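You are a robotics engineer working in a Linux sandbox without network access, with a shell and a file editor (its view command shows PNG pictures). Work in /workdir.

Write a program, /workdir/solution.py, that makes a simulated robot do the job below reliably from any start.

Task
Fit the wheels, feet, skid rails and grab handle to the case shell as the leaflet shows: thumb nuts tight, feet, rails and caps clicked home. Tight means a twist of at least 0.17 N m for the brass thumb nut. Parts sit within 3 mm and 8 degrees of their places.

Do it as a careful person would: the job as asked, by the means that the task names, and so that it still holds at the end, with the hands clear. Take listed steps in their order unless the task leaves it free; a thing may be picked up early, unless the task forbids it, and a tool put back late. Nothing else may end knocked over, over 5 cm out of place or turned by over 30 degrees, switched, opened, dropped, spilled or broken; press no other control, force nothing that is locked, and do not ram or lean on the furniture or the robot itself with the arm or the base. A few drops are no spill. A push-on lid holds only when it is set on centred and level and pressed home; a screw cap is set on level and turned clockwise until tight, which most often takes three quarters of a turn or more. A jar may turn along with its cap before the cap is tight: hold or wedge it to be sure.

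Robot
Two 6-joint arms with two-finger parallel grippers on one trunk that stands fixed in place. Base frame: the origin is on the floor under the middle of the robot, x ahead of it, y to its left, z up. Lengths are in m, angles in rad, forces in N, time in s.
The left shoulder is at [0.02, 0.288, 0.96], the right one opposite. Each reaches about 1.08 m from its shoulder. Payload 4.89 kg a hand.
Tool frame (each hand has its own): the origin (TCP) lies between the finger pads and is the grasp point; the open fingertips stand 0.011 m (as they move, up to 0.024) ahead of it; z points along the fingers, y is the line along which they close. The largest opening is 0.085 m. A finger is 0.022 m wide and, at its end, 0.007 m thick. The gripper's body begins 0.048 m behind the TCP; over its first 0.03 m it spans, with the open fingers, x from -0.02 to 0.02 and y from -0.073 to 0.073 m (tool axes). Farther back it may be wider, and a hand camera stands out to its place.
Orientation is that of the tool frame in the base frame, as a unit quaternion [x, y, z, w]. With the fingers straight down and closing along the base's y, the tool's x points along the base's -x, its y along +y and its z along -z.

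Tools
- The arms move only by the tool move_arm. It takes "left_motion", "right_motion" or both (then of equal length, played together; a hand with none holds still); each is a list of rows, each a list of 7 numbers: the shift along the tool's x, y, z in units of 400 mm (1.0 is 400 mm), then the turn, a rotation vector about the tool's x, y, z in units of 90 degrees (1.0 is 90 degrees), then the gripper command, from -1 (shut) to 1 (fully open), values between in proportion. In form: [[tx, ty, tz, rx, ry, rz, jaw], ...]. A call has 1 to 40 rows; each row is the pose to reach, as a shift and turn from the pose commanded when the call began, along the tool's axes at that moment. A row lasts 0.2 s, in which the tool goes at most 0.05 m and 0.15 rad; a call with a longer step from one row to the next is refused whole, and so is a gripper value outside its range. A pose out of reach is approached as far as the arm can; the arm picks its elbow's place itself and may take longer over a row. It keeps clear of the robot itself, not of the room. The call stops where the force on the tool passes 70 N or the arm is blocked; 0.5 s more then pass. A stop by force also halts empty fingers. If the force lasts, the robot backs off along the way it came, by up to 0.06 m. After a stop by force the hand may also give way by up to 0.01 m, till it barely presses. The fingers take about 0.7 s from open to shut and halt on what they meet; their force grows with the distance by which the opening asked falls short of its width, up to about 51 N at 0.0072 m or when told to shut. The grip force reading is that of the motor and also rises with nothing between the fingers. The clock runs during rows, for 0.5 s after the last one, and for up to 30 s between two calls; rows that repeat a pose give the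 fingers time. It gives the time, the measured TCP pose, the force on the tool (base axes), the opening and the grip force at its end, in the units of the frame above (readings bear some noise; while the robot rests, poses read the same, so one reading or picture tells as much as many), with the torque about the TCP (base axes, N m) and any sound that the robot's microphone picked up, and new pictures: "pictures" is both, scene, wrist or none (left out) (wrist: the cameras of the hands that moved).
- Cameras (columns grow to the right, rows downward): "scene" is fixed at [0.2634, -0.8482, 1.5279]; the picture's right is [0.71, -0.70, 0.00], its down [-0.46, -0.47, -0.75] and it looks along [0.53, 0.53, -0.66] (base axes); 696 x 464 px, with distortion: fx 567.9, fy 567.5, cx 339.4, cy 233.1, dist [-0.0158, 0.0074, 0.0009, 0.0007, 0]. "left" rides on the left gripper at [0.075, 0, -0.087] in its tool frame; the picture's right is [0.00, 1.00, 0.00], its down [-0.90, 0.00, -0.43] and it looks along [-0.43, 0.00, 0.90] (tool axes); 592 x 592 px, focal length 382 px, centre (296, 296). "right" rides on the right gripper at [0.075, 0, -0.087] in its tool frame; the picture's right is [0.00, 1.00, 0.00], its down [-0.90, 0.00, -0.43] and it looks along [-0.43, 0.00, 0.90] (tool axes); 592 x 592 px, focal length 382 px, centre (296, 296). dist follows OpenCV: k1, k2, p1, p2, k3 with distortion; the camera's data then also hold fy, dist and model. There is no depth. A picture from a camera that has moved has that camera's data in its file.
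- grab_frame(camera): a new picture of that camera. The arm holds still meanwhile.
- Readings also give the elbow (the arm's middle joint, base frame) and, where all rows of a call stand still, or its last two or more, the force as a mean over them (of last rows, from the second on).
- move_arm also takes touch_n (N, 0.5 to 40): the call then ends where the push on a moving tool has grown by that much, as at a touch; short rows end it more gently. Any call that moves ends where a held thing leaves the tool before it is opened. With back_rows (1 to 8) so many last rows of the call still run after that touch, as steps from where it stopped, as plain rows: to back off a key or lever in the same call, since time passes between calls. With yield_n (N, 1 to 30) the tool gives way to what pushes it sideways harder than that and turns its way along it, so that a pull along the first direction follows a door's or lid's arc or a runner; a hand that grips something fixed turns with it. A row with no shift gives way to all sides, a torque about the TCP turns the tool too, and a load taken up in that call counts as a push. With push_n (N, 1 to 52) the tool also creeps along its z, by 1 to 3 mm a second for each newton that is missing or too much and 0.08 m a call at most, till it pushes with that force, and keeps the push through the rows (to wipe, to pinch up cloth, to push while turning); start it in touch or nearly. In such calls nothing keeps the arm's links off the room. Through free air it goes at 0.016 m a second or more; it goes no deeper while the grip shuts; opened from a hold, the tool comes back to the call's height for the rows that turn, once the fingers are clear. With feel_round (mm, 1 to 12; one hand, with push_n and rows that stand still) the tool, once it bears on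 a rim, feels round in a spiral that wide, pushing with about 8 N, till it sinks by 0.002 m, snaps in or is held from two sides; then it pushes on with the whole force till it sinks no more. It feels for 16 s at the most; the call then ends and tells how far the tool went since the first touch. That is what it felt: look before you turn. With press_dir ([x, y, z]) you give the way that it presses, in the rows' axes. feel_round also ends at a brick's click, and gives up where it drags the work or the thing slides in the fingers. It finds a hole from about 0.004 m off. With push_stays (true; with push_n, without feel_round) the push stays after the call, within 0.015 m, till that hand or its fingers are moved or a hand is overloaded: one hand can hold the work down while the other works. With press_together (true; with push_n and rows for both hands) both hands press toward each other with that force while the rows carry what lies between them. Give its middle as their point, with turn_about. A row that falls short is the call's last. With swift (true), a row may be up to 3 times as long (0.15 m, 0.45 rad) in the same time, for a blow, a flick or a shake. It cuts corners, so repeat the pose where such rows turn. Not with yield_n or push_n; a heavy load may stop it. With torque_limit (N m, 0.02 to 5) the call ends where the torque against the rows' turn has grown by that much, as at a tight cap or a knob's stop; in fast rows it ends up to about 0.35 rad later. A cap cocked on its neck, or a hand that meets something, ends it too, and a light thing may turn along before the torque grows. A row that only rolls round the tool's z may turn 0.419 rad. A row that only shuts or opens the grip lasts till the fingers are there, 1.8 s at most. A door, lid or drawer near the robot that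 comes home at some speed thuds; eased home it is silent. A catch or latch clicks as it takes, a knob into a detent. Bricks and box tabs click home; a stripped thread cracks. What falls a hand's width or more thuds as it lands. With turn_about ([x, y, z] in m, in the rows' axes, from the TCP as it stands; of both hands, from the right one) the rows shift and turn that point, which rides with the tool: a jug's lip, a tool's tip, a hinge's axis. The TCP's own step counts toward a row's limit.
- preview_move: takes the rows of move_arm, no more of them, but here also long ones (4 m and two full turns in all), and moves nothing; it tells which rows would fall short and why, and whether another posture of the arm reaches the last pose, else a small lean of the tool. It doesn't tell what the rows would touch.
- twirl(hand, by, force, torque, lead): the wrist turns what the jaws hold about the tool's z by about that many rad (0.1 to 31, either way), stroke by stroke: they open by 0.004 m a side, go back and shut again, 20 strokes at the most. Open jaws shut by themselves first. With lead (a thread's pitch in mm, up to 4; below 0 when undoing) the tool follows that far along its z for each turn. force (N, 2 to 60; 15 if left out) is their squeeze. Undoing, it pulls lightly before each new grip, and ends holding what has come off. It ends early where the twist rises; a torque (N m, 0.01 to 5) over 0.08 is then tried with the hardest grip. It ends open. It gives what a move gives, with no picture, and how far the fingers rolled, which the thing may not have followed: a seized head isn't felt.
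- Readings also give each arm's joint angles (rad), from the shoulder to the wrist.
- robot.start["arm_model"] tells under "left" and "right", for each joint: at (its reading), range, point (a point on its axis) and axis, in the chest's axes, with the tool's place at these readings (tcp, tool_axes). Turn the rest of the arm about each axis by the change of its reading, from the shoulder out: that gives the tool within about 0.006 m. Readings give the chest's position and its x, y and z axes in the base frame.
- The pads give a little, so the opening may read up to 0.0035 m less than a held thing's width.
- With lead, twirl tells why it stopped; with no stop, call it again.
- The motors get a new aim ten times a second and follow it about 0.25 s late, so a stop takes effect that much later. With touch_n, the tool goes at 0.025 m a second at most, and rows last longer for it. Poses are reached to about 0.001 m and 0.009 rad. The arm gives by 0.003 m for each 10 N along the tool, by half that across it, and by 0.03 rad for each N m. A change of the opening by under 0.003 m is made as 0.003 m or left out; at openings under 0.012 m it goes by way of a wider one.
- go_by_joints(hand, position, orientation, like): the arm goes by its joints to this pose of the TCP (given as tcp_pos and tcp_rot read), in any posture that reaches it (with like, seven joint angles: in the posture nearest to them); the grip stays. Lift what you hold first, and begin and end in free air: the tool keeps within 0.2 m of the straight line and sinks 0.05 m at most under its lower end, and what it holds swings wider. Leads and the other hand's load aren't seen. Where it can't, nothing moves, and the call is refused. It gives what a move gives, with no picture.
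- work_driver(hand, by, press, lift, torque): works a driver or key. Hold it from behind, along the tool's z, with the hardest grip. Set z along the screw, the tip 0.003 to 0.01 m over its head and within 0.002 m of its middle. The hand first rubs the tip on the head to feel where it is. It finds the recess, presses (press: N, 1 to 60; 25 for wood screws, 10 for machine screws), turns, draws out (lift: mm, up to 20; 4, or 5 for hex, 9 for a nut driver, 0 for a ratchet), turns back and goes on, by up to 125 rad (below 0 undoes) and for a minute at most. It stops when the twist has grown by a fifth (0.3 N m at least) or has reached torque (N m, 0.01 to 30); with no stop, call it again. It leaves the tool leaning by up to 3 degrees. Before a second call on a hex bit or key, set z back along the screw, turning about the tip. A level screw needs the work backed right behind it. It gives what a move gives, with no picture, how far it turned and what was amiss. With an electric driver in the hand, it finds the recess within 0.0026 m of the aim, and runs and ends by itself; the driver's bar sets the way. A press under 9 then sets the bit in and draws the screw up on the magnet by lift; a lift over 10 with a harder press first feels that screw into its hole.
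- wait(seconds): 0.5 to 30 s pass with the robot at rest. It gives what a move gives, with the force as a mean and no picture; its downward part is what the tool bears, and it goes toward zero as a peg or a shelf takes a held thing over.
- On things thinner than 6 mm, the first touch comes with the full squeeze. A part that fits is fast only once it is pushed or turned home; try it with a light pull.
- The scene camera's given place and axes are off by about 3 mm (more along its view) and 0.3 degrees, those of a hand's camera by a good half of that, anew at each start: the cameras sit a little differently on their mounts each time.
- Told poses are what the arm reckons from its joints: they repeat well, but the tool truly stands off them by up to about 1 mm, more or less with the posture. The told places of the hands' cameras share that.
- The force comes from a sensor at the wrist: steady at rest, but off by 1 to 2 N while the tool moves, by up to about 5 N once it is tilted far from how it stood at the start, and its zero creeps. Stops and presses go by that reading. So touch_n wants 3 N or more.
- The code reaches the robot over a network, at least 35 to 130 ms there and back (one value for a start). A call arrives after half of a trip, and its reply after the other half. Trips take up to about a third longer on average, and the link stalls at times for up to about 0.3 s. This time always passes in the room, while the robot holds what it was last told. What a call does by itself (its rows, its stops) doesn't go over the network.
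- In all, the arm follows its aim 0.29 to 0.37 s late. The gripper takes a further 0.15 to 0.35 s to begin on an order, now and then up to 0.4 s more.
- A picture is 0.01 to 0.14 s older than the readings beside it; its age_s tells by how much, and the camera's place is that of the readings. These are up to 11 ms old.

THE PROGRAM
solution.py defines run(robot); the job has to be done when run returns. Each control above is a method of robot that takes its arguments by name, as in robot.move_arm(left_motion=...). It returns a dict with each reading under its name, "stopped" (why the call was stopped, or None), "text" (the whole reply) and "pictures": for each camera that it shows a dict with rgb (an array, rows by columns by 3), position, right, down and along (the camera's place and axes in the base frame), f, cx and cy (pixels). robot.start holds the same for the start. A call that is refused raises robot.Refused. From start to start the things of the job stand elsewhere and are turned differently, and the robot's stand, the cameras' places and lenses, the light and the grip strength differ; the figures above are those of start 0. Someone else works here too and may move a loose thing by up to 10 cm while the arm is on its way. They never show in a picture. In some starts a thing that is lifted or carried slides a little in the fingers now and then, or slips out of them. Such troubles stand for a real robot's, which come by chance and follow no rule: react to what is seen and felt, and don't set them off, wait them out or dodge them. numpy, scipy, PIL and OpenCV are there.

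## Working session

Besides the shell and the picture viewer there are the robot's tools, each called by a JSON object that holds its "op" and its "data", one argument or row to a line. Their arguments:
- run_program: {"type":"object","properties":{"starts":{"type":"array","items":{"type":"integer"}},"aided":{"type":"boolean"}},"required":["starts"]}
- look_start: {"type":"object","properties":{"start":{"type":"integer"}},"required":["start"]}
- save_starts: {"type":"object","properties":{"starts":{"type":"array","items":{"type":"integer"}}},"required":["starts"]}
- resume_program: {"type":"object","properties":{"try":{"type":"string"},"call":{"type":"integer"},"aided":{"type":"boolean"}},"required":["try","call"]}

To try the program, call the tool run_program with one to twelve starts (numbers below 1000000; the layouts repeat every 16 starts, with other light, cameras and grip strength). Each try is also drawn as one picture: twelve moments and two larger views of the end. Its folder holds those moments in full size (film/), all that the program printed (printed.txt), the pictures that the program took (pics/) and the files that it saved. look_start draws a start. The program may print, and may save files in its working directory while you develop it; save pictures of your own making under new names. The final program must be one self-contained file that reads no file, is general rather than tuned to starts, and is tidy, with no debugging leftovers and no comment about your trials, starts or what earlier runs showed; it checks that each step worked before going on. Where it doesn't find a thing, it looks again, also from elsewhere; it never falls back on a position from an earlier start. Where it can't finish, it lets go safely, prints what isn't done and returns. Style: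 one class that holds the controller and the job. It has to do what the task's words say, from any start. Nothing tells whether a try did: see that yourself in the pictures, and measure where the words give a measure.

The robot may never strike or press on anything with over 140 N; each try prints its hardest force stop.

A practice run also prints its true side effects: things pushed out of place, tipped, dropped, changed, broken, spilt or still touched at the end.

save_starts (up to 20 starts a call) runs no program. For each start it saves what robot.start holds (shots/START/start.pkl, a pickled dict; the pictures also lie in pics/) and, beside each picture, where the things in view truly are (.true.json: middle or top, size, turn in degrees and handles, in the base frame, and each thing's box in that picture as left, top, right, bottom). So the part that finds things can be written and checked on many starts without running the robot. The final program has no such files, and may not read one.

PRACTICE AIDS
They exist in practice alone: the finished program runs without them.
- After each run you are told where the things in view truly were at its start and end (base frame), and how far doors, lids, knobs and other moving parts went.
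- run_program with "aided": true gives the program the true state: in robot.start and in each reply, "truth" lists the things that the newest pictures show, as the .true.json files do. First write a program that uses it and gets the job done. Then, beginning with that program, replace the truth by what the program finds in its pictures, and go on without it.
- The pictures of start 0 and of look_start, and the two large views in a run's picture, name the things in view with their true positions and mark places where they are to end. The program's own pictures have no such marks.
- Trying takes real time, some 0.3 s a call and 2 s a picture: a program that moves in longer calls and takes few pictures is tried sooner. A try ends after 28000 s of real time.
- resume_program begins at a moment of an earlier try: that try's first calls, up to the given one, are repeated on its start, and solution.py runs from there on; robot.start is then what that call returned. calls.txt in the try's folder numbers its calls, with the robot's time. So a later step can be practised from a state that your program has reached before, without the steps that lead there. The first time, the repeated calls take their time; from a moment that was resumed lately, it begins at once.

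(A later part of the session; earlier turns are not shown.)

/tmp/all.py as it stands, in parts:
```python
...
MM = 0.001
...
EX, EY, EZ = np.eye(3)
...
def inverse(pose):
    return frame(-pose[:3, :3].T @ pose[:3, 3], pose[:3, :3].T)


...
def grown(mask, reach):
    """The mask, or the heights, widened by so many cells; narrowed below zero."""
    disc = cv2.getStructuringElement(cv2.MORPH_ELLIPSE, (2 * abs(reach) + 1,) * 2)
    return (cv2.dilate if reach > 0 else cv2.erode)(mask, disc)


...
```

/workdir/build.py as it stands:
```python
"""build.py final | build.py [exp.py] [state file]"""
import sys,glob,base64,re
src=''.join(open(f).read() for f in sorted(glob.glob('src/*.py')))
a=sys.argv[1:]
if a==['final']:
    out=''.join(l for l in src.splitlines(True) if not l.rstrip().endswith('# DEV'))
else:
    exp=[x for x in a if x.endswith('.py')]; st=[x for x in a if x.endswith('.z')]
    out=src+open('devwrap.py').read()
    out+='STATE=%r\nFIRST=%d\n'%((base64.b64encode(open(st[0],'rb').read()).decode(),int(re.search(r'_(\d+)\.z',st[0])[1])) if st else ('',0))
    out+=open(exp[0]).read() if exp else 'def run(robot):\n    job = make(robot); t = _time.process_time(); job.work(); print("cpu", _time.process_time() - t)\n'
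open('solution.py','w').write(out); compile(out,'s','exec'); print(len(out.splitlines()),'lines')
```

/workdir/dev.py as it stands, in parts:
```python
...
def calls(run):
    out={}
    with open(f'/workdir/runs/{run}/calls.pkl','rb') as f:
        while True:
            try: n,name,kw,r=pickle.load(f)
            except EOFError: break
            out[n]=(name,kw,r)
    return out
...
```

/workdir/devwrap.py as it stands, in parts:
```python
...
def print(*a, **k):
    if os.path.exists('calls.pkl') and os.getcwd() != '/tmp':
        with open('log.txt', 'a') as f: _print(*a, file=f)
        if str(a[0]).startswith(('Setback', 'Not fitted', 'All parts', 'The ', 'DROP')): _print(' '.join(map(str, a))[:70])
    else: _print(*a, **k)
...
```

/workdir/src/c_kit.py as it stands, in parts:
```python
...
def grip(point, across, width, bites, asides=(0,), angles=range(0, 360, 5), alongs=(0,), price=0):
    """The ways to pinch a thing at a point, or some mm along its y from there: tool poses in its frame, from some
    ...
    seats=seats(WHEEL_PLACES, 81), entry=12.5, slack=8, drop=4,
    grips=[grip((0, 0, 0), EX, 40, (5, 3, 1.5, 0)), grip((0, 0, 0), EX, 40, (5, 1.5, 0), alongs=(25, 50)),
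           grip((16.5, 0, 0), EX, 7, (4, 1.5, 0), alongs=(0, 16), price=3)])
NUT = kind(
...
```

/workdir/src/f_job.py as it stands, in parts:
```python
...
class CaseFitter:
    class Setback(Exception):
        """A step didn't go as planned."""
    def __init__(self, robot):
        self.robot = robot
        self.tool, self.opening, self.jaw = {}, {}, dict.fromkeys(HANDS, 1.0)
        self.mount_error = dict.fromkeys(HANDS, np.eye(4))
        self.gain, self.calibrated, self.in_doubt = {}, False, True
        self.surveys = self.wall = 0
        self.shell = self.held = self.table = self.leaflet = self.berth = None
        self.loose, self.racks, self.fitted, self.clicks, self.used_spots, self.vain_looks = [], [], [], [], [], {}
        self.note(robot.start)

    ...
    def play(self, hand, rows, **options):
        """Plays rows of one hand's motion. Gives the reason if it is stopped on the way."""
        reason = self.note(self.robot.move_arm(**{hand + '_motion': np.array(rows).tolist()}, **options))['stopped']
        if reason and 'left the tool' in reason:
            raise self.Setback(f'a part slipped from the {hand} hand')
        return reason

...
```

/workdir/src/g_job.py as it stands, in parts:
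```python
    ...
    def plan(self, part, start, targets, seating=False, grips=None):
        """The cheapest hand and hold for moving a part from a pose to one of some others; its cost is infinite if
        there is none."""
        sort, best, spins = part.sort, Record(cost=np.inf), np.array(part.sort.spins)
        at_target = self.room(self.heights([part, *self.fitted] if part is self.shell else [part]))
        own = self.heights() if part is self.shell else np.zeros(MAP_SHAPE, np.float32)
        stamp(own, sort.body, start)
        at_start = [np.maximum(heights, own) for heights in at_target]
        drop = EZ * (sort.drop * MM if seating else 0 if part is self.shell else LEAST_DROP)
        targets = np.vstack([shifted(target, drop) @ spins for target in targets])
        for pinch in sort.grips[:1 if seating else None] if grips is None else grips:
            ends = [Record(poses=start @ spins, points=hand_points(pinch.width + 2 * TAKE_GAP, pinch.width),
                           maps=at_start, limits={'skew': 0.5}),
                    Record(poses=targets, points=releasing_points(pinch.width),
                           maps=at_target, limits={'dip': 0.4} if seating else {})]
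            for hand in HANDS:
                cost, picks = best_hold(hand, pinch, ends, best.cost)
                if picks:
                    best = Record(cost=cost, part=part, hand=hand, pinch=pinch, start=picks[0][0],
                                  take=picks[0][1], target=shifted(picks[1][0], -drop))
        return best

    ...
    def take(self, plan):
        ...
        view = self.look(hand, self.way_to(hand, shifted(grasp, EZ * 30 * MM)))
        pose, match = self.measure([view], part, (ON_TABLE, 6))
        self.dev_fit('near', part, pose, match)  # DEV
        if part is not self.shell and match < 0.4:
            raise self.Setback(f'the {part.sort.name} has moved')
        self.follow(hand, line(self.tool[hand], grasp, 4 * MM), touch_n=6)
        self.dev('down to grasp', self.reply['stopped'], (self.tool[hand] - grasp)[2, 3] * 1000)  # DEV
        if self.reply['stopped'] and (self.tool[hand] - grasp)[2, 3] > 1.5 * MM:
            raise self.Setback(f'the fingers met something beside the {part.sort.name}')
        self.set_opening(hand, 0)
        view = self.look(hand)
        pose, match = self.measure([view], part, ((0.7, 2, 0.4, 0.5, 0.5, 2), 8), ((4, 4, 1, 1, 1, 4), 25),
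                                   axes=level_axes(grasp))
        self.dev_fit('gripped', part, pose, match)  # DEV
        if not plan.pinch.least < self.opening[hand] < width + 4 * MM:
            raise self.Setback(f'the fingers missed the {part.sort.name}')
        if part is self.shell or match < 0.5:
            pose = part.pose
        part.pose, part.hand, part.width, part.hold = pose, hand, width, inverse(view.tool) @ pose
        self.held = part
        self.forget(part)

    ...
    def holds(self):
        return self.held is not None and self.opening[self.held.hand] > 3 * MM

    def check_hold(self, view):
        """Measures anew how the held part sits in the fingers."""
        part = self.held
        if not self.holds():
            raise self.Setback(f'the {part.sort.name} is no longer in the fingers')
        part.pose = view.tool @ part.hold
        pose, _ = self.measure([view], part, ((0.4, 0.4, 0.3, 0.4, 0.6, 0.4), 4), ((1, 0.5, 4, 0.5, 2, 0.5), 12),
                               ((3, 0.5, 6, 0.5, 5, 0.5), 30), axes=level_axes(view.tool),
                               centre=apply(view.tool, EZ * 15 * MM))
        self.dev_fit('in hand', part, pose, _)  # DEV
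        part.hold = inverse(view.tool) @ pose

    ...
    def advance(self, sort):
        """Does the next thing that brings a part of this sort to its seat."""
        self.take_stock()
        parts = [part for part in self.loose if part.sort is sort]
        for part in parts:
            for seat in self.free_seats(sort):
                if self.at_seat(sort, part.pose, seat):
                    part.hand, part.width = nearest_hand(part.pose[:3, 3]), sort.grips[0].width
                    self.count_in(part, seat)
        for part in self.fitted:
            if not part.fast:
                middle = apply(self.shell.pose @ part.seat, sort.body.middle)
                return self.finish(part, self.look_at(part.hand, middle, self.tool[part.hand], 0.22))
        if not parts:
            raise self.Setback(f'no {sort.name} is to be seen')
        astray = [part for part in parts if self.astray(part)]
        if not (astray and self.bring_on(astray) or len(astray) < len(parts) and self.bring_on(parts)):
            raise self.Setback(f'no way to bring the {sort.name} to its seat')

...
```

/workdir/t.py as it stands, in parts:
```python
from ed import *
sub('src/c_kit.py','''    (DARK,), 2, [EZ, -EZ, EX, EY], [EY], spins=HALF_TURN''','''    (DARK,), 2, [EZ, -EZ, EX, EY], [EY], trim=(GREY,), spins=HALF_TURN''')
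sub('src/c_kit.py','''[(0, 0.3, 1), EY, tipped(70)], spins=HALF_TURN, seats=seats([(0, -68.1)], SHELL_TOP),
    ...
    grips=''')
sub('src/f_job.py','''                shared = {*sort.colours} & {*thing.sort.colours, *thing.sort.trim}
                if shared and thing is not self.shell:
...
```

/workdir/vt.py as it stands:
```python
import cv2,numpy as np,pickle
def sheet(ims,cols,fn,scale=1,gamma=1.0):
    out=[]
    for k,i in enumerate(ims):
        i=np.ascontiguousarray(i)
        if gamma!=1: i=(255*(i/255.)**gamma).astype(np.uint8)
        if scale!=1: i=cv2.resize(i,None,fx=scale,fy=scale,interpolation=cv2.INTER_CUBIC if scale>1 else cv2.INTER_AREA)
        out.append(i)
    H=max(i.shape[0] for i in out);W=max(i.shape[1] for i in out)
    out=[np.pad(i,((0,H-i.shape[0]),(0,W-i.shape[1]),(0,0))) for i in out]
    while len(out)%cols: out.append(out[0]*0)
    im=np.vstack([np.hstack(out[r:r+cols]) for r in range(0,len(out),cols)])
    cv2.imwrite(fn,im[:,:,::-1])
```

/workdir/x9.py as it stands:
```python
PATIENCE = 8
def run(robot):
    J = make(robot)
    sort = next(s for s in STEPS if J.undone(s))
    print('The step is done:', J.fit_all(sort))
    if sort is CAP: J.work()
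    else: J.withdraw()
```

View /workdir/v/a.png

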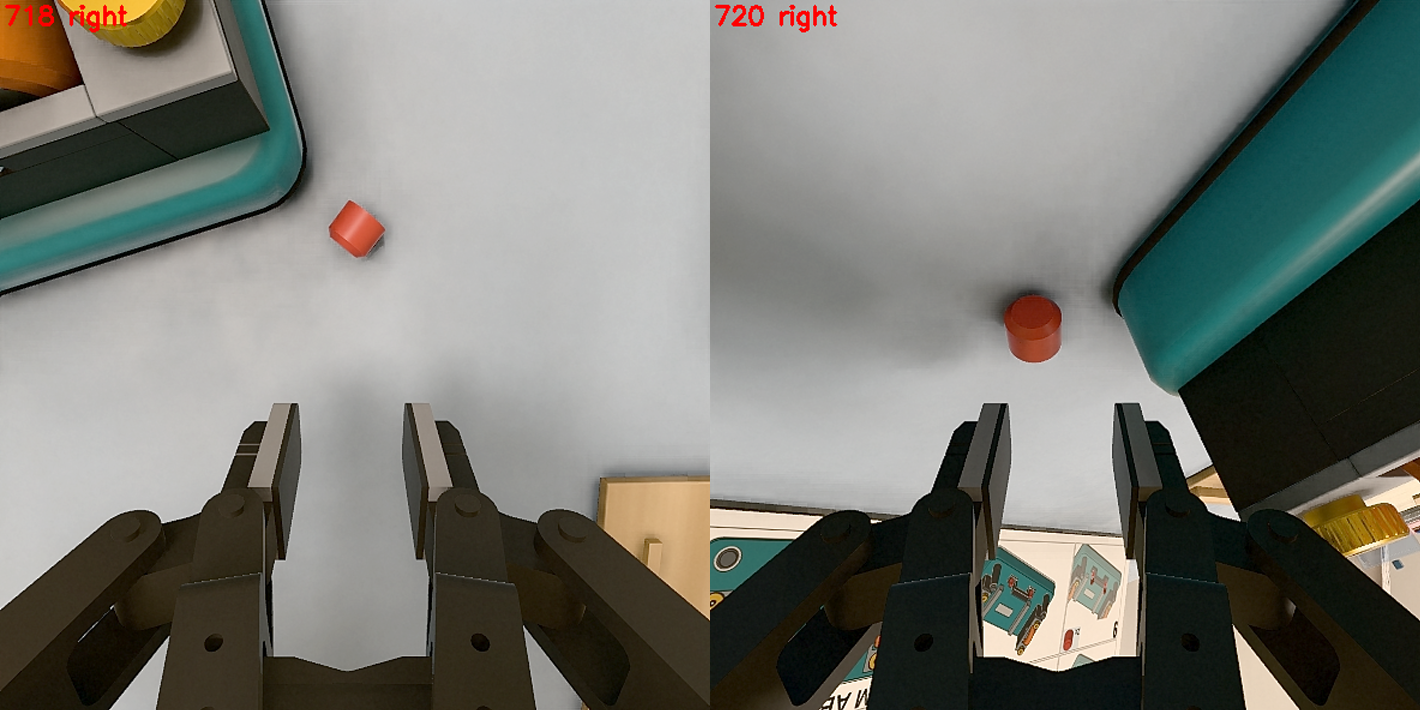

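```bash
cd /workdir && for s in 73 74 79; do echo == $s; grep -B7 -A1 "missed the keeper" runs/040_start$s/log.txt | grep -v "stops so far" | cut -c1-200; done; grep -n "def grown" -A8 src/a_geo.py src/d_see.py; grep -n "^CELL\|CELL =" src/*.py
```

```text
== 73
    keeper       0.85 up  1.00 [865.  -17.  782.1] -78.9
[216 775s] ===== survey
[216 775s] plan keeper right 0.934 lean 0.0
[217 794s] seen keeper e0.89 c0.50 [0.46 0.23 0.  ] [ 0.   -0.    0.04] 
[219 800s] near keeper e0.87 c0.93 [ 0.69 -0.36  0.  ] [ 0.   -0.   -0.22] 
[220 802s] down to grasp None 0.219
[221 804s] gripped keeper e0.33 c0.34 [-0.2   4.41  0.61] [-1.22 -0.13 -0.99] open 0.0
Setback: the fingers missed the keeper
[234 856s] shell fits [(np.float64(0.89), array([ 0.1, -0.2])), (np.float64(0.88), array([ 0.1, -0.2])), (np.float64(0.24), array([-68.4, 118.1])), (np.float64(0.26), array([  86.5, -118. ]))]
== 74
[293 1054s] seen keeper e0.75 c0.97 [ 0.37 -0.75  0.  ] [ 0.   -0.    0.29] 
[294 1057s] near keeper e0.64 c0.95 [ 0.25 -0.04  0.  ] [ 0.   -0.   -0.03] 
[295 1059s] down to grasp None 0.033
[296 1061s] gripped keeper e0.38 c0.41 [ 1.58  2.94 -0.7 ] [-0.58 -0.66 -0.12] open 0.0
Setback: the fingers missed the keeper
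== 79
[161 596s] identified keeper e0.85 c0.84 [0. 0. 0.] [0. 0. 0.] 
The bar grip from the rack True
[161 596s] shift keeper left 3.267 from [ 0. -0.  1.] to [0. 0. 1.] tilt 0.0
[163 620s] seen keeper e0.75 c0.97 [0.15 0.53 0.  ] [-0.   -0.    0.13] 
[164 623s] near keeper e0.75 c0.96 [-0.01  0.43 -0.  ] [-0.    0.    0.01] 
[165 626s] down to grasp None 0.417
[166 627s] gripped keeper e0.78 c0.94 [ 0.45  1.   -0.44] [-0.16 -0.7  -0.32] open 0.0
Setback: the fingers missed the keeper
[180 688s] shell fits [(np.float64(0.83), array([-0.2,  0.1])), (np.float64(0.84), array([-0.1,  0.1])), (np.float64(0.27), array([ -23.7, -127.2])), (np.float64(0.38), array([-32.7, 142.3]))]
--
[195 728s] fitted keeper e0.93 c0.86 [ 0.3   0.27 -0.61] [-0.16 -0.46  0.17] 
[195 728s] ===== keeper
[195 728s] plan keeper left 0.406 lean 0.0
[196 733s] seen keeper e0.70 c0.96 [-0.82  0.85  0.  ] [-0.   -0.    0.04] 
[197 736s] near keeper e0.70 c0.92 [0.12 0.07 0.  ] [-0.   -0.    0.07] 
[198 738s] down to grasp None 0.433
[199 740s] gripped keeper e0.42 c0.42 [ 1.02 -0.01 -0.7 ] [-0.08 -0.65 -0.08] open 0.0
Setback: the fingers missed the keeper
[213 800s] shell fits [(np.float64(0.83), array([-0.4, -0.5])), (np.float64(0.83), array([-0.4, -0.6])), (np.float64(0.21), array([  83. , -113.7])), (np.float64(0.3), array([-80.1, 119.7]))]
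src/d_see.py:47:def grown(mask, reach):
src/d_see.py-48-    """The mask, or the heights, widened by so many cells; narrowed below zero."""
src/d_see.py-49-    disc = cv2.getStructuringElement(cv2.MORPH_ELLIPSE, (2 * abs(reach) + 1,) * 2)
src/d_see.py-50-    return (cv2.dilate if reach > 0 else cv2.erode)(mask, disc)
src/d_see.py-51-
src/d_see.py-52-
src/d_see.py-53-def visible_edges(view, body, pose, others):
src/d_see.py-54-    """The indices of the body's edge samples that the view shows."""
src/d_see.py-55-    eye = view.pose[:3, 3]
src/d_see.py:183:CELL = 2 * MM
```

```bash
cd /workdir && cp -r src bak_040 && cat ed.py && cat > e.py <<'E'
import re
def sub(f,a,b,n=1):
    s=open(f).read(); assert s.count(a)==n,(f,a,s.count(a)); open(f,'w').write(s.replace(a,b))
F,G,K='src/f_job.py','src/g_job.py','src/c_kit.py'
sub(F,"""        if reason and 'left the tool' in reason:
""","""        if 'left the tool' in (reason or '') or self.held and not self.holds():
""")
sub(F,"self.surveys = self.wall = 0","self.surveys = self.wall = self.shyness = 0")
sub(G,"""        return self.held is not None and self.opening[self.held.hand] > 3 * MM
""","""        return self.held is not None and self.opening[self.held.hand] > self.held.least_opening
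""")
sub(G,"""        part = self.held
        if not self.holds():
            raise self.Setback(f'the {part.sort.name} is no longer in the fingers')
        part.pose""","""        part = self.held
        part.pose""")
sub(G,"""        part.pose, part.hand, part.width, part.hold = pose, hand, width, inverse(view.tool) @ pose
        self.held = part
""","""        part.pose, part.hand, part.width, part.least_opening = pose, hand, width, plan.pinch.least
        part.hold, self.held, self.shyness = inverse(view.tool) @ pose, part, 0
""")
sub(G,"""            raise self.Setback(f'the fingers met something beside""","""            self.shyness += 1
            raise self.Setback(f'the fingers met something beside""")
sub(G,"np.maximum(heights, own) for heights in at_target","np.maximum(grown(heights, self.shyness), own) for heights in at_target")
sub(G,'''        there is none."""
        sort, best, spins''','''        there is none. It keeps farther off the part's neighbours each time that the fingers have met something."""
        sort, best, spins''')
sub(G,"""            raise self.Setback(f'no way to bring""","""            self.shyness = 0
            raise self.Setback(f'no way to bring""")
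sub(K,"40, (5, 3, 1.5, 0)), grip((0, 0, 0), EX, 40, (5, 1.5, 0)","40, (5, 3, 1.3, 0)), grip((0, 0, 0), EX, 40, (5, 1.3, 0)")
sub(K,"7, (4, 1.5, 0)","7, (4, 1.3, 0)")
E
python e.py && diff -r bak_040 src; cat devwrap.py | head -70
```

```text
def sub(f,a,b):
    f='/workdir/'+f; s=open(f).read(); assert s.count(a)>=1,(f,a); open(f,'w').write(s.replace(a,b,1))
def between(f,a,b,new):
    f='/workdir/'+f; s=open(f).read(); i=s.index(a); j=s.index(b,i+1) if b else len(s); open(f,'w').write(s[:i]+new+s[j:])
def add(f,new): open('/workdir/'+f,'a').write(new)
diff -r bak_040/c_kit.py src/c_kit.py
144,145c144,145
<     grips=[grip((0, 0, 0), EX, 40, (5, 3, 1.5, 0)), grip((0, 0, 0), EX, 40, (5, 1.5, 0), alongs=(25, 50)),
<            grip((16.5, 0, 0), EX, 7, (4, 1.5, 0), alongs=(0, 16), price=3)])
---
>     grips=[grip((0, 0, 0), EX, 40, (5, 3, 1.3, 0)), grip((0, 0, 0), EX, 40, (5, 1.3, 0), alongs=(25, 50)),
>            grip((16.5, 0, 0), EX, 7, (4, 1.3, 0), alongs=(0, 16), price=3)])
diff -r bak_040/f_job.py src/f_job.py
22c22
<         self.surveys = self.wall = 0
---
>         self.surveys = self.wall = self.shyness = 0
44c44
<         if reason and 'left the tool' in reason:
---
>         if 'left the tool' in (reason or '') or self.held and not self.holds():
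diff -r bak_040/g_job.py src/g_job.py
6c6
<         there is none."""
---
>         there is none. It keeps farther off the part's neighbours each time that the fingers have met something."""
11c11
<         at_start = [np.maximum(heights, own) for heights in at_target]
---
>         at_start = [np.maximum(grown(heights, self.shyness), own) for heights in at_target]
75a76
>             self.shyness += 1
86,87c87,88
<         part.pose, part.hand, part.width, part.hold = pose, hand, width, inverse(view.tool) @ pose
<         self.held = part
---
>         part.pose, part.hand, part.width, part.least_opening = pose, hand, width, plan.pinch.least
>         part.hold, self.held, self.shyness = inverse(view.tool) @ pose, part, 0
102c103
<         return self.held is not None and self.opening[self.held.hand] > 3 * MM
---
>         return self.held is not None and self.opening[self.held.hand] > self.held.least_opening
107,108d107
<         if not self.holds():
<             raise self.Setback(f'the {part.sort.name} is no longer in the fingers')
529a529
>             self.shyness = 0


# ======================================================================== DEV
import os, pickle, io, base64, zlib, time as _time, traceback
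np.set_printoptions(precision=2, suppress=True, linewidth=170)
_SORTS = {s.name: s for s in (SHELL, KEEPER_RACK, WHEEL_RACK, *STEPS)}
_REFS = {'S' + n: s for n, s in _SORTS.items()}
_REFS.update({f'G{n}{k}': g for n, s in _SORTS.items() for k, g in enumerate(getattr(s, 'grips', []))})
_IDS = {id(v): k for k, v in _REFS.items()}
class _P(pickle.Pickler):
    def persistent_id(self, o): return _IDS.get(id(o))
class _U(pickle.Unpickler):
    def persistent_load(self, n): return _REFS[n]
_print = print
def print(*a, **k):
    if os.path.exists('calls.pkl') and os.getcwd() != '/tmp':
        with open('log.txt', 'a') as f: _print(*a, file=f)
        if str(a[0]).startswith(('Setback', 'Not fitted', 'All parts', 'The ', 'DROP')): _print(' '.join(map(str, a))[:70])
    else: _print(*a, **k)
class Spy:
    def __init__(s, robot):
        s._r = robot; s.start = robot.start; s.Refused = robot.Refused; s.n = 0; s.t = 0; s.truth = None
        s.f = open('calls.pkl', 'wb'); s._save('start', {}, robot.start)
    def _save(s, name, kw, r):
        r = dict(r); r['pictures'] = {h: {k: v for k, v in p.items() if k != 'rgb'} for h, p in (r.get('pictures') or {}).items()}
        pickle.dump((s.n, name, kw, r), s.f); s.f.flush()
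    def __getattr__(s, name):
        f = getattr(s._r, name)
        def call(**kw):
            r = f(**kw); s.n += 1; s._save(name, kw, r); s.t = r.get('time', s.t)
            extra = [l for l in r['text'].split('\n') if not l.startswith(('left_', 'right_', 'time', 'chest', 'truth')) and l.strip()]
            extra = [l[:260] for l in extra if 'picture' not in l[:40] and 'joints allow' not in l and 'changed by as much' not in l]
            if extra: print(f'  [{s.n}] {name}:', ' | '.join(extra))
            return r
        return call
def _dev(self, *a): print(f'[{self.robot.n} {self.robot.t:.0f}s]', *[round(float(x), 3) if isinstance(x, (float, np.floating)) else (x.split(' (')[0] + ' TOUCH' if isinstance(x, str) and 'changed by as much' in x else x) for x in a], flush=True)
def _dev_things(self):
    for th in self.things():
        print(f"    {th.sort.name:12s} {getattr(th, 'match', 0):.2f} up {th.pose[2,2]:5.2f}", (apply(th.pose, th.sort.body.middle) * 1000).round(1), round(math.degrees(math.atan2(th.pose[1, 0], th.pose[0, 0])), 1))
def _dev_fit(self, tag, thing, pose, match):
    d = (apply(pose, thing.sort.body.middle) - apply(thing.pose, thing.sort.body.middle)) * 1000
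    if not hasattr(self, 'last_fit') or self.last_fit[2] is not pose: self.dev(tag, thing.sort.name, 'not in view'); return
    views, body, _, screens, e, c = self.last_fit
    self.dev(tag, thing.sort.name, f'e{e:.2f} c{c:.2f}', d, np.degrees(turn_vector(pose[:3, :3] @ thing.pose[:3, :3].T)), f'open {self.opening[views[0].hand]*1000:.1f}' if tag in ('gripped', 'in hand') else '')
    with open('fits.pkl', 'ab') as f:
        pickle.dump((self.robot.n, tag, thing.sort.name, views[0].hand, project(views[0], apply(pose, body.points[visible_edges(views[0], body, pose, screens)])).astype(np.float32), pose, thing.pose, views[0].pose), f)
def _dev_save(self, tag=''):
    b = io.BytesIO(); _P(b).dump({k: v for k, v in self.__dict__.items() if k not in ('robot', 'reply', 'last_fit', 'last_guesses', 'candidates', 'views', 'view', 'survey', 'free_hands', 'free_seats', 'undone', 'patience', 'insert', 'bring_on')})
    open(f'state_{self.robot.n}.z', 'wb').write(zlib.compress(b.getvalue())); self.dev('=====', tag)
CaseFitter.dev, CaseFitter.dev_things, CaseFitter.dev_fit, CaseFitter.dev_save = _dev, _dev_things, _dev_fit, _dev_save
def make(robot):
    job = CaseFitter(Spy(robot))
    if STATE:
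        job.__dict__.update(_U(io.BytesIO(zlib.decompress(base64.b64decode(STATE)))).load()); job.note(robot.start); job.robot.n = FIRST; job.wall = job.wall or max(int(job.table.any(0).argmax() - 0.12 / CELL), 1); [setattr(p, 'fast', True) for p in job.fitted if not hasattr(p, 'fast')]; job.clicks = job.clicks if isinstance(job.clicks, list) else [apply(p.seat, np.array(p.sort.clicks[0]) * MM) for p in job.fitted if p.sort.clicks]; job.in_doubt = False
    return job
```

```bash
cd /workdir && python build.py x9.py runs/040_start66/state_717.z
```

```text
2097 lines
```

{"op": "resume_program", "data": {
  "try": "040_start66",
  "call": 717,
  "aided": true
}}

```text
start 66: the program ran to its end; ended at 2748 s after 92 calls; force stops 0; side effects: none; picture: runs/041_start66/film.png
truly, at the start (base frame, m): teal case shell middle [0.816, 0.004, 0.785], turned -9.0 degrees; black wheel housing middle [0.726, 0.239, 0.759], turned -105.0 degrees; orange case wheel middle [1.052, -0.233, 0.78], turned -179.0 degrees; grey axle keeper middle [0.911, 0.303, 0.759], turned -84.0 degrees; black wheel housing middle [0.907, 0.404, 0.759], turned 91.0 degrees; orange case wheel middle [1.054, -0.323, 0.78], turned -179.0 degrees; grey axle keeper middle [0.921, 0.213, 0.759], turned -84.0 degrees; black grab handle middle [0.725, -0.344, 0.757], turned 89.0 degrees; black case foot middle [0.828, -0.371, 0.754], turned 21.0 degrees; grey skid rail middle [0.681, 0.339, 0.748], turned 72.0 degrees; red handle cap middle [0.675, -0.162, 0.747], turned -101.0 degrees; black case foot middle [0.844, -0.225, 0.754], turned -137.0 degrees; grey skid rail middle [0.714, 0.469, 0.748], turned 64.0 degrees; red handle cap middle [0.918, -0.223, 0.747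], turned -8.0 degrees; brass thumb nut middle [0.909, -0.495, 0.746], turned -101.0 degrees; brass thumb nut middle [0.953, -0.36, 0.746], turned 79.0 degrees
truly, at the end (base frame, m): teal case shell middle [0.742, 0.061, 0.785], turned -74.0 degrees; black wheel housing middle [0.807, -0.061, 0.799], turned -73.0 degrees; orange case wheel middle [0.73, 0.198, 0.814], turned -164.0 degrees; grey axle keeper middle [0.807, -0.061, 0.821], turned 106.0 degrees; black wheel housing middle [0.73, 0.198, 0.799], turned -74.0 degrees; orange case wheel middle [0.807, -0.061, 0.814], turned -163.0 degrees; grey axle keeper middle [0.73, 0.198, 0.821], turned -73.0 degrees; black grab handle middle [0.677, 0.042, 0.797], turned -73.0 degrees; black case foot middle [0.707, -0.09, 0.813], turned 27.0 degrees; grey skid rail middle [0.789, -0.001, 0.788], turned 106.0 degrees; red handle cap middle [0.692, -0.01, 0.794], turned -113.0 degrees; black case foot middle [0.631, 0.169, 0.813], turned 137.0 degrees; grey skid rail middle [0.748, 0.138, 0.788], turned 106.0 degrees; red handle cap middle [0.661, 0.093, 0.794], turned 54.0 degrees; brass thumb nut middle [0.68, 0.183, 0.83], turned 118.0 degrees; brass thumb nut middle [0.857, -0.046, 0.83], turned 114.0 degrees
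Setback: the fingers met something beside the cap
Setback: the fingers met something beside the cap
The step is done: True
All parts are fitted.
```

```bash
cd /workdir && ls runs/040_start74/state_2* runs/040_start79/state_1* runs/040_start73/state_2*; python build.py x9.py runs/040_start74/state_213.z
```

```text
runs/040_start73/state_216.z
runs/040_start73/state_239.z
runs/040_start73/state_25.z
runs/040_start73/state_262.z
runs/040_start73/state_276.z
runs/040_start74/state_213.z
runs/040_start74/state_25.z
runs/040_start74/state_278.z
runs/040_start74/state_292.z
runs/040_start79/state_116.z
runs/040_start79/state_12.z
runs/040_start79/state_131.z
runs/040_start79/state_146.z
runs/040_start79/state_180.z
runs/040_start79/state_195.z
2097 lines
```

{"op": "resume_program", "data": {
  "try": "040_start74",
  "call": 213,
  "aided": true
}}

```text
start 74: the program ran to its end; ended at 1074 s after 66 calls; force stops 0; side effects: none; picture: runs/042_start74/film.png
truly, at the start (base frame, m): teal case shell middle [0.866, -0.056, 0.785], turned 94.0 degrees; black wheel housing middle [0.758, 0.187, 0.759], turned -83.0 degrees; orange case wheel middle [0.937, -0.336, 0.78], turned -157.0 degrees; grey axle keeper middle [0.955, 0.313, 0.759], turned -93.0 degrees; black wheel housing middle [0.765, 0.265, 0.759], turned -88.0 degrees; orange case wheel middle [0.972, -0.419, 0.78], turned -157.0 degrees; grey axle keeper middle [0.95, 0.223, 0.759], turned -93.0 degrees; black grab handle middle [0.707, -0.31, 0.757], turned -167.0 degrees; black case foot middle [0.832, -0.332, 0.754], turned 122.0 degrees; grey skid rail middle [0.695, 0.314, 0.748], turned -92.0 degrees; red handle cap middle [0.924, -0.544, 0.747], turned -8.0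 degrees; black case foot middle [1.014, -0.207, 0.754], turned -92.0 degrees; grey skid rail middle [0.75, 0.371, 0.748], turned -93.0 degrees; red handle cap middle [0.811, -0.546, 0.747], turned -92.0 degrees; brass thumb nut middle [0.684, -0.226, 0.746], turned 63.0 degrees; brass thumb nut middle [0.807, -0.491, 0.746], turned -3.0 degrees
truly, at the end (base frame, m): teal case shell middle [0.733, 0.003, 0.785], turned 92.0 degrees; black wheel housing middle [0.71, -0.133, 0.799], turned -87.0 degrees; orange case wheel middle [0.71, -0.133, 0.814], turned -177.0 degrees; grey axle keeper middle [0.709, -0.133, 0.821], turned 92.0 degrees; black wheel housing middle [0.7, 0.136, 0.799], turned -88.0 degrees; orange case wheel middle [0.7, 0.137, 0.814], turned 2.0 degrees; grey axle keeper middle [0.699, 0.137, 0.821], turned -87.0 degrees; black grab handle middle [0.707, -0.31, 0.757], turned -167.0 degrees; black case foot middle [0.832, -0.332, 0.754], turned 122.0 degrees; grey skid rail middle [0.695, 0.314, 0.748], turned -92.0 degrees; red handle cap middle [0.924, -0.544, 0.747], turned -8.0 degrees; black case foot middle [1.014, -0.207, 0.754], turned -92.0 degrees; grey skid rail middle [0.75, 0.371, 0.748], turned -93.0 degrees; red handle cap middle [0.811, -0.546, 0.747], turned -92.0 degrees; brass thumb nut middle [0.684, -0.226, 0.746], turned 63.0 degrees; brass thumb nut middle [0.807, -0.491, 0.746], turned -3.0 degrees
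Setback: a part slipped from the left hand
The step is done: True
```

```bash
cd /workdir && grep -v "^    \|shell shell" runs/042_start74/log.txt | cut -c1-200; cat > q.py <<'E'
from dev import *
for R in ('040_start74','042_start74'):
    c=calls(R); 
    off=0
    print(R, sorted(c)[:3])
    for n in range(216,228):
        r=c[n][2]
        print(n,(np.array(r['left_tcp_pos'])*1000).round(1),r['left_wrist_force'],r['left_ft_torque'],r['left_opening'],(r['stopped'] or '')[:90])
E
python q.py
```

```text
[213 0s] plan keeper left 0.301 lean 0.0
[215 835s] seen keeper e0.74 c0.97 [-0.36 -0.02  0.  ] [ 0.   -0.   -0.06] 
[216 838s] near keeper e0.62 c0.92 [ 0.4  -0.17  0.  ] [-0.   -0.    0.05] 
[217 840s] down to grasp None 0.233
[218 842s] gripped keeper e0.74 c0.84 [ 0.96  0.83 -0.15] [-0.42 -0.84 -0.42] open 40.1
[219 846s] in hand keeper e0.83 c0.86 [0.18 0.06 0.36] [ 0.11  0.55 -0.11] open 40.1
[221 850s] in hand keeper e0.80 c0.84 [-0.19 -0.14 -0.11] [-0.09 -0.04  0.01] open 40.1
[223 853s] off [ 0.19  0.71 14.71]
[224 854s] down keeper None [0.19 0.31 3.61]
[227 859s] fitted keeper e0.93 c0.85 [-0.43  0.08 -0.03] [ 0.08 -0.52  0.52] 
[227 859s] ===== keeper
[227 859s] plan keeper left 0.304 lean 0.0
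[228 864s] seen keeper e0.73 c0.96 [ 0.69 -0.66  0.  ] [ 0.   -0.    0.05] 
[229 867s] near keeper e0.67 c0.95 [ 0.28 -0.34  0.  ] [ 0.   -0.    0.05] 
[230 869s] down to grasp None -0.667
[231 871s] gripped keeper e0.74 c0.85 [0.29 0.93 0.19] [-0.03 -0.9  -0.24] open 40.1
  [232] move_arm: stopped in row 20 (left hand): the held thing left the tool; the commanded pose is now the measured one
Setback: a part slipped from the left hand
[246 934s] shell fits [(np.float64(0.88), array([ 0.4, -0.5])), (np.float64(0.88), array([ 0.4, -0.5])), (np.float64(0.27), array([ -54.1, -123.6])), (np.float64(0.22), array([ 62.8, 128.8]))]
[246 934s] missing [('keeper', 1)]
[250 952s] identify keeper [0.78 0.09 0.79] => 0.76/0.69 [ 0.01 -0.09  1.  ] | 0.67/0.45[ 0.3 -0.1  1. ] 0.67/0.45[-0.3 -0.1 -1. ]
[250 952s] identified keeper e0.76 c0.69 [0. 0. 0.] [0. 0. 0.] 
[250 952s] ===== survey
[250 952s] shift keeper left 1.167 from [ 0.01 -0.09  1.  ] to [0. 0. 1.] tilt 5.205
[251 979s] seen keeper e0.85 c0.95 [ 0.37  0.09 -0.  ] [0.   0.   0.02] 
[252 982s] near keeper e0.63 c0.95 [ 0.14  0.17 -0.  ] [ 0.   -0.    0.06] 
[253 984s] down to grasp None -0.116
[254 986s] gripped keeper e0.56 c0.80 [-0.64  0.62 -0.23] [ 0.64 -0.65  0.61] open 40.1
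[255 991s] in hand keeper e0.90 c0.85 [-0.1  -0.47  0.65] [ 0.26  0.58 -0.01] open 40.1
[257 994s] set down keeper [0.74 0.24 0.74] [0. 0. 1.] 0.896 1.549
[262 1010s] identify keeper [0.74 0.24 0.74] => 0.88/0.88 [-0.  0. -1.] | 0.51/0.32[-0.9  0.   0.5] 0.41/0.08[ 0.  -0.6 -0.8]
[262 1010s] identified keeper e0.88 c0.88 [0. 0. 0.] [0. 0. 0.] 
[262 1010s] plan keeper left 0.303 lean 0.0
[264 1036s] seen keeper e0.79 c0.97 [-0.07  0.    0.  ] [ 0.   -0.   -0.01] 
[265 1039s] near keeper e0.70 c0.95 [ 0.46 -0.24  0.  ] [ 0.   -0.   -0.02] 
[266 1042s] down to grasp None -0.467
[267 1043s] gripped keeper e0.72 c0.86 [0.66 1.49 0.26] [-0.09 -0.82  0.05] open 40.1
[268 1048s] in hand keeper e0.85 c0.82 [0.05 0.3  0.09] [-0.09  0.26 -0.01] open 40.1
[270 1053s] in hand keeper e0.82 c0.82 [ 0.15  0.02 -0.06] [-0.18  0.33  0.06] open 40.1
[272 1055s] off [ 0.72 -0.21 14.3 ]
[273 1057s] down keeper None [-1.2   0.15  3.9 ]
[276 1062s] fitted keeper e0.93 c0.80 [-0.56 -0.03  0.1 ] [-0.22 -0.26 -0.34] 
[276 1062s] ===== keeper
The step is done: True
040_start74 [0, 1, 2]
216 [789.9 231.  794.2] [-0.6, -0.8, 1.5] [0.07, -0.12, 0.0] 0.0523 
217 [789.2 230.5 764.7] [-0.4, -0.8, 1.5] [0.08, -0.1, 0.0] 0.0523 
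218 [790.2 231.  765.1] [-0.5, -1.2, 2.0] [0.15, -0.11, -0.02] 0.0401 
219 [699.4 137.4 896. ] [-0.1, -0.4, 1.1] [0.03, -0.03, -0.01] 0.0401 
220 [699.1 136.8 865.1] [-0.3, -0.7, 0.7] [0.08, -0.06, 0.0] 0.0401 
221 [699.1 136.8 865.2] [0.0, -0.4, 1.0] [0.03, -0.03, 0.0] 0.0401 
222 [698.  136.2 860.2] [-0.6, -0.3, 0.9] [0.0, -0.11, 0.0] 0.0401 
223 [697.5 136.8 858.1] [0.3, -1.6, 1.5] [0.2, 0.02, 0.01] 0.0401 
224 [698.8 136.7 861.4] [1.4, -1.6, 6.1] [0.01, -0.11, -0.03] 0.0221 stopped in row 3 (left hand): the force on the tool passed its limit at 84 N (the readings
225 [698.7 136.7 862.9] [0.1, -0.9, -0.2] [0.04, -0.06, 0.0] 0.0221 
226 [698.7 136.8 863.1] [0.0, -0.4, 0.0] [-0.01, -0.02, 0.0] 0.0221 
227 [704.6 136.1 869. ] [0.4, -1.3, -0.4] [0.13, 0.02, -0.02] 0.0221 
042_start74 [0, 214, 215]
216 [789.3 231.  792.8] [-0.5, -0.9, 0.7] [0.1, -0.1, 0.0] 0.0523 
217 [789.7 230.7 763.5] [-1.1, -1.1, 1.3] [0.13, -0.16, 0.0] 0.0523 
218 [789.8 230.7 763.6] [-1.4, -1.4, 1.1] [0.18, -0.21, 0.01] 0.0401 
219 [699.9 136.6 894.7] [-0.3, -1.0, 0.9] [0.11, -0.06, -0.01] 0.0401 
220 [700.  136.7 863.7] [-0.6, -1.4, 1.2] [0.17, -0.1, -0.01] 0.0401 
221 [700.  136.6 863.9] [-0.4, -1.1, 1.2] [0.15, -0.08, -0.01] 0.0401 
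222 [698.3 136.3 858.6] [-0.6, -0.9, 1.2] [0.08, -0.12, -0.01] 0.0401 
223 [698.6 137.6 856.8] [-0.2, -0.6, 1.5] [0.02, -0.05, 0.0] 0.0401 
224 [698.6 137.2 845.7] [0.1, -0.7, 1.8] [0.05, -0.11, -0.02] 0.0401 
225 [698.7 137.2 845.7] [0.0, -0.5, 1.6] [0.05, -0.04, 0.0] 0.0456 
226 [698.3 137.3 906.1] [-0.5, -0.2, 0.7] [0.0, -0.09, 0.0] 0.0456 
227 [698.2 137.3 905.8] [-0.6, -0.2, 0.6] [-0.01, -0.11, 0.0] 0.0456 
```

```bash
cd /workdir && python build.py final && awk 'length>120' solution.py; python lint.py | grep -v "undefined top"; grep -n -i "dev\b\|DEV\|truth\|open(" solution.py; python -m pyflakes solution.py 2>/dev/null; head -40 solution.py; cp solution.py final_043.py
```

```text
2000 lines
unused top ['run']
unused methods ['__init__']
unread attrs ['level', 'doubted']
unknown self attrs set()
unused local colour_match {'row'}
unused local likely_poses {'score'}
"""Fits wheels, feet, skid rails and grab handle to a case shell, in the leaflet's order.

The hand cameras find every part by its colour and measure it by fitting the edges of its shape. The shell is slid
to where the arms reach all its studs. Each part is then picked up, measured in the fingers, lined up with its seat,
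let down by touch, pressed or screwed home, and checked in a picture.
"""
import math
from functools import lru_cache
from itertools import product, takewhile
from types import SimpleNamespace as Record

import cv2
import numpy as np
from scipy.spatial import ConvexHull, KDTree
from scipy.spatial.transform import Rotation

MM = 0.001
DEGREE = math.pi / 180
EX, EY, EZ = np.eye(3)
HANDS = ('left', 'right')


# ---------------------------------------------------------------- poses

def frame(position=(0, 0, 0), axes=None):
    pose = np.eye(4)
    pose[:3, 3] = position
    if axes is not None:
        pose[:3, :3] = axes
    return pose


def turn(vector):
    return cv2.Rodrigues(np.asarray(vector, float))[0]


def turn_vector(axes):
    return Rotation.from_matrix(axes).as_rotvec()
```

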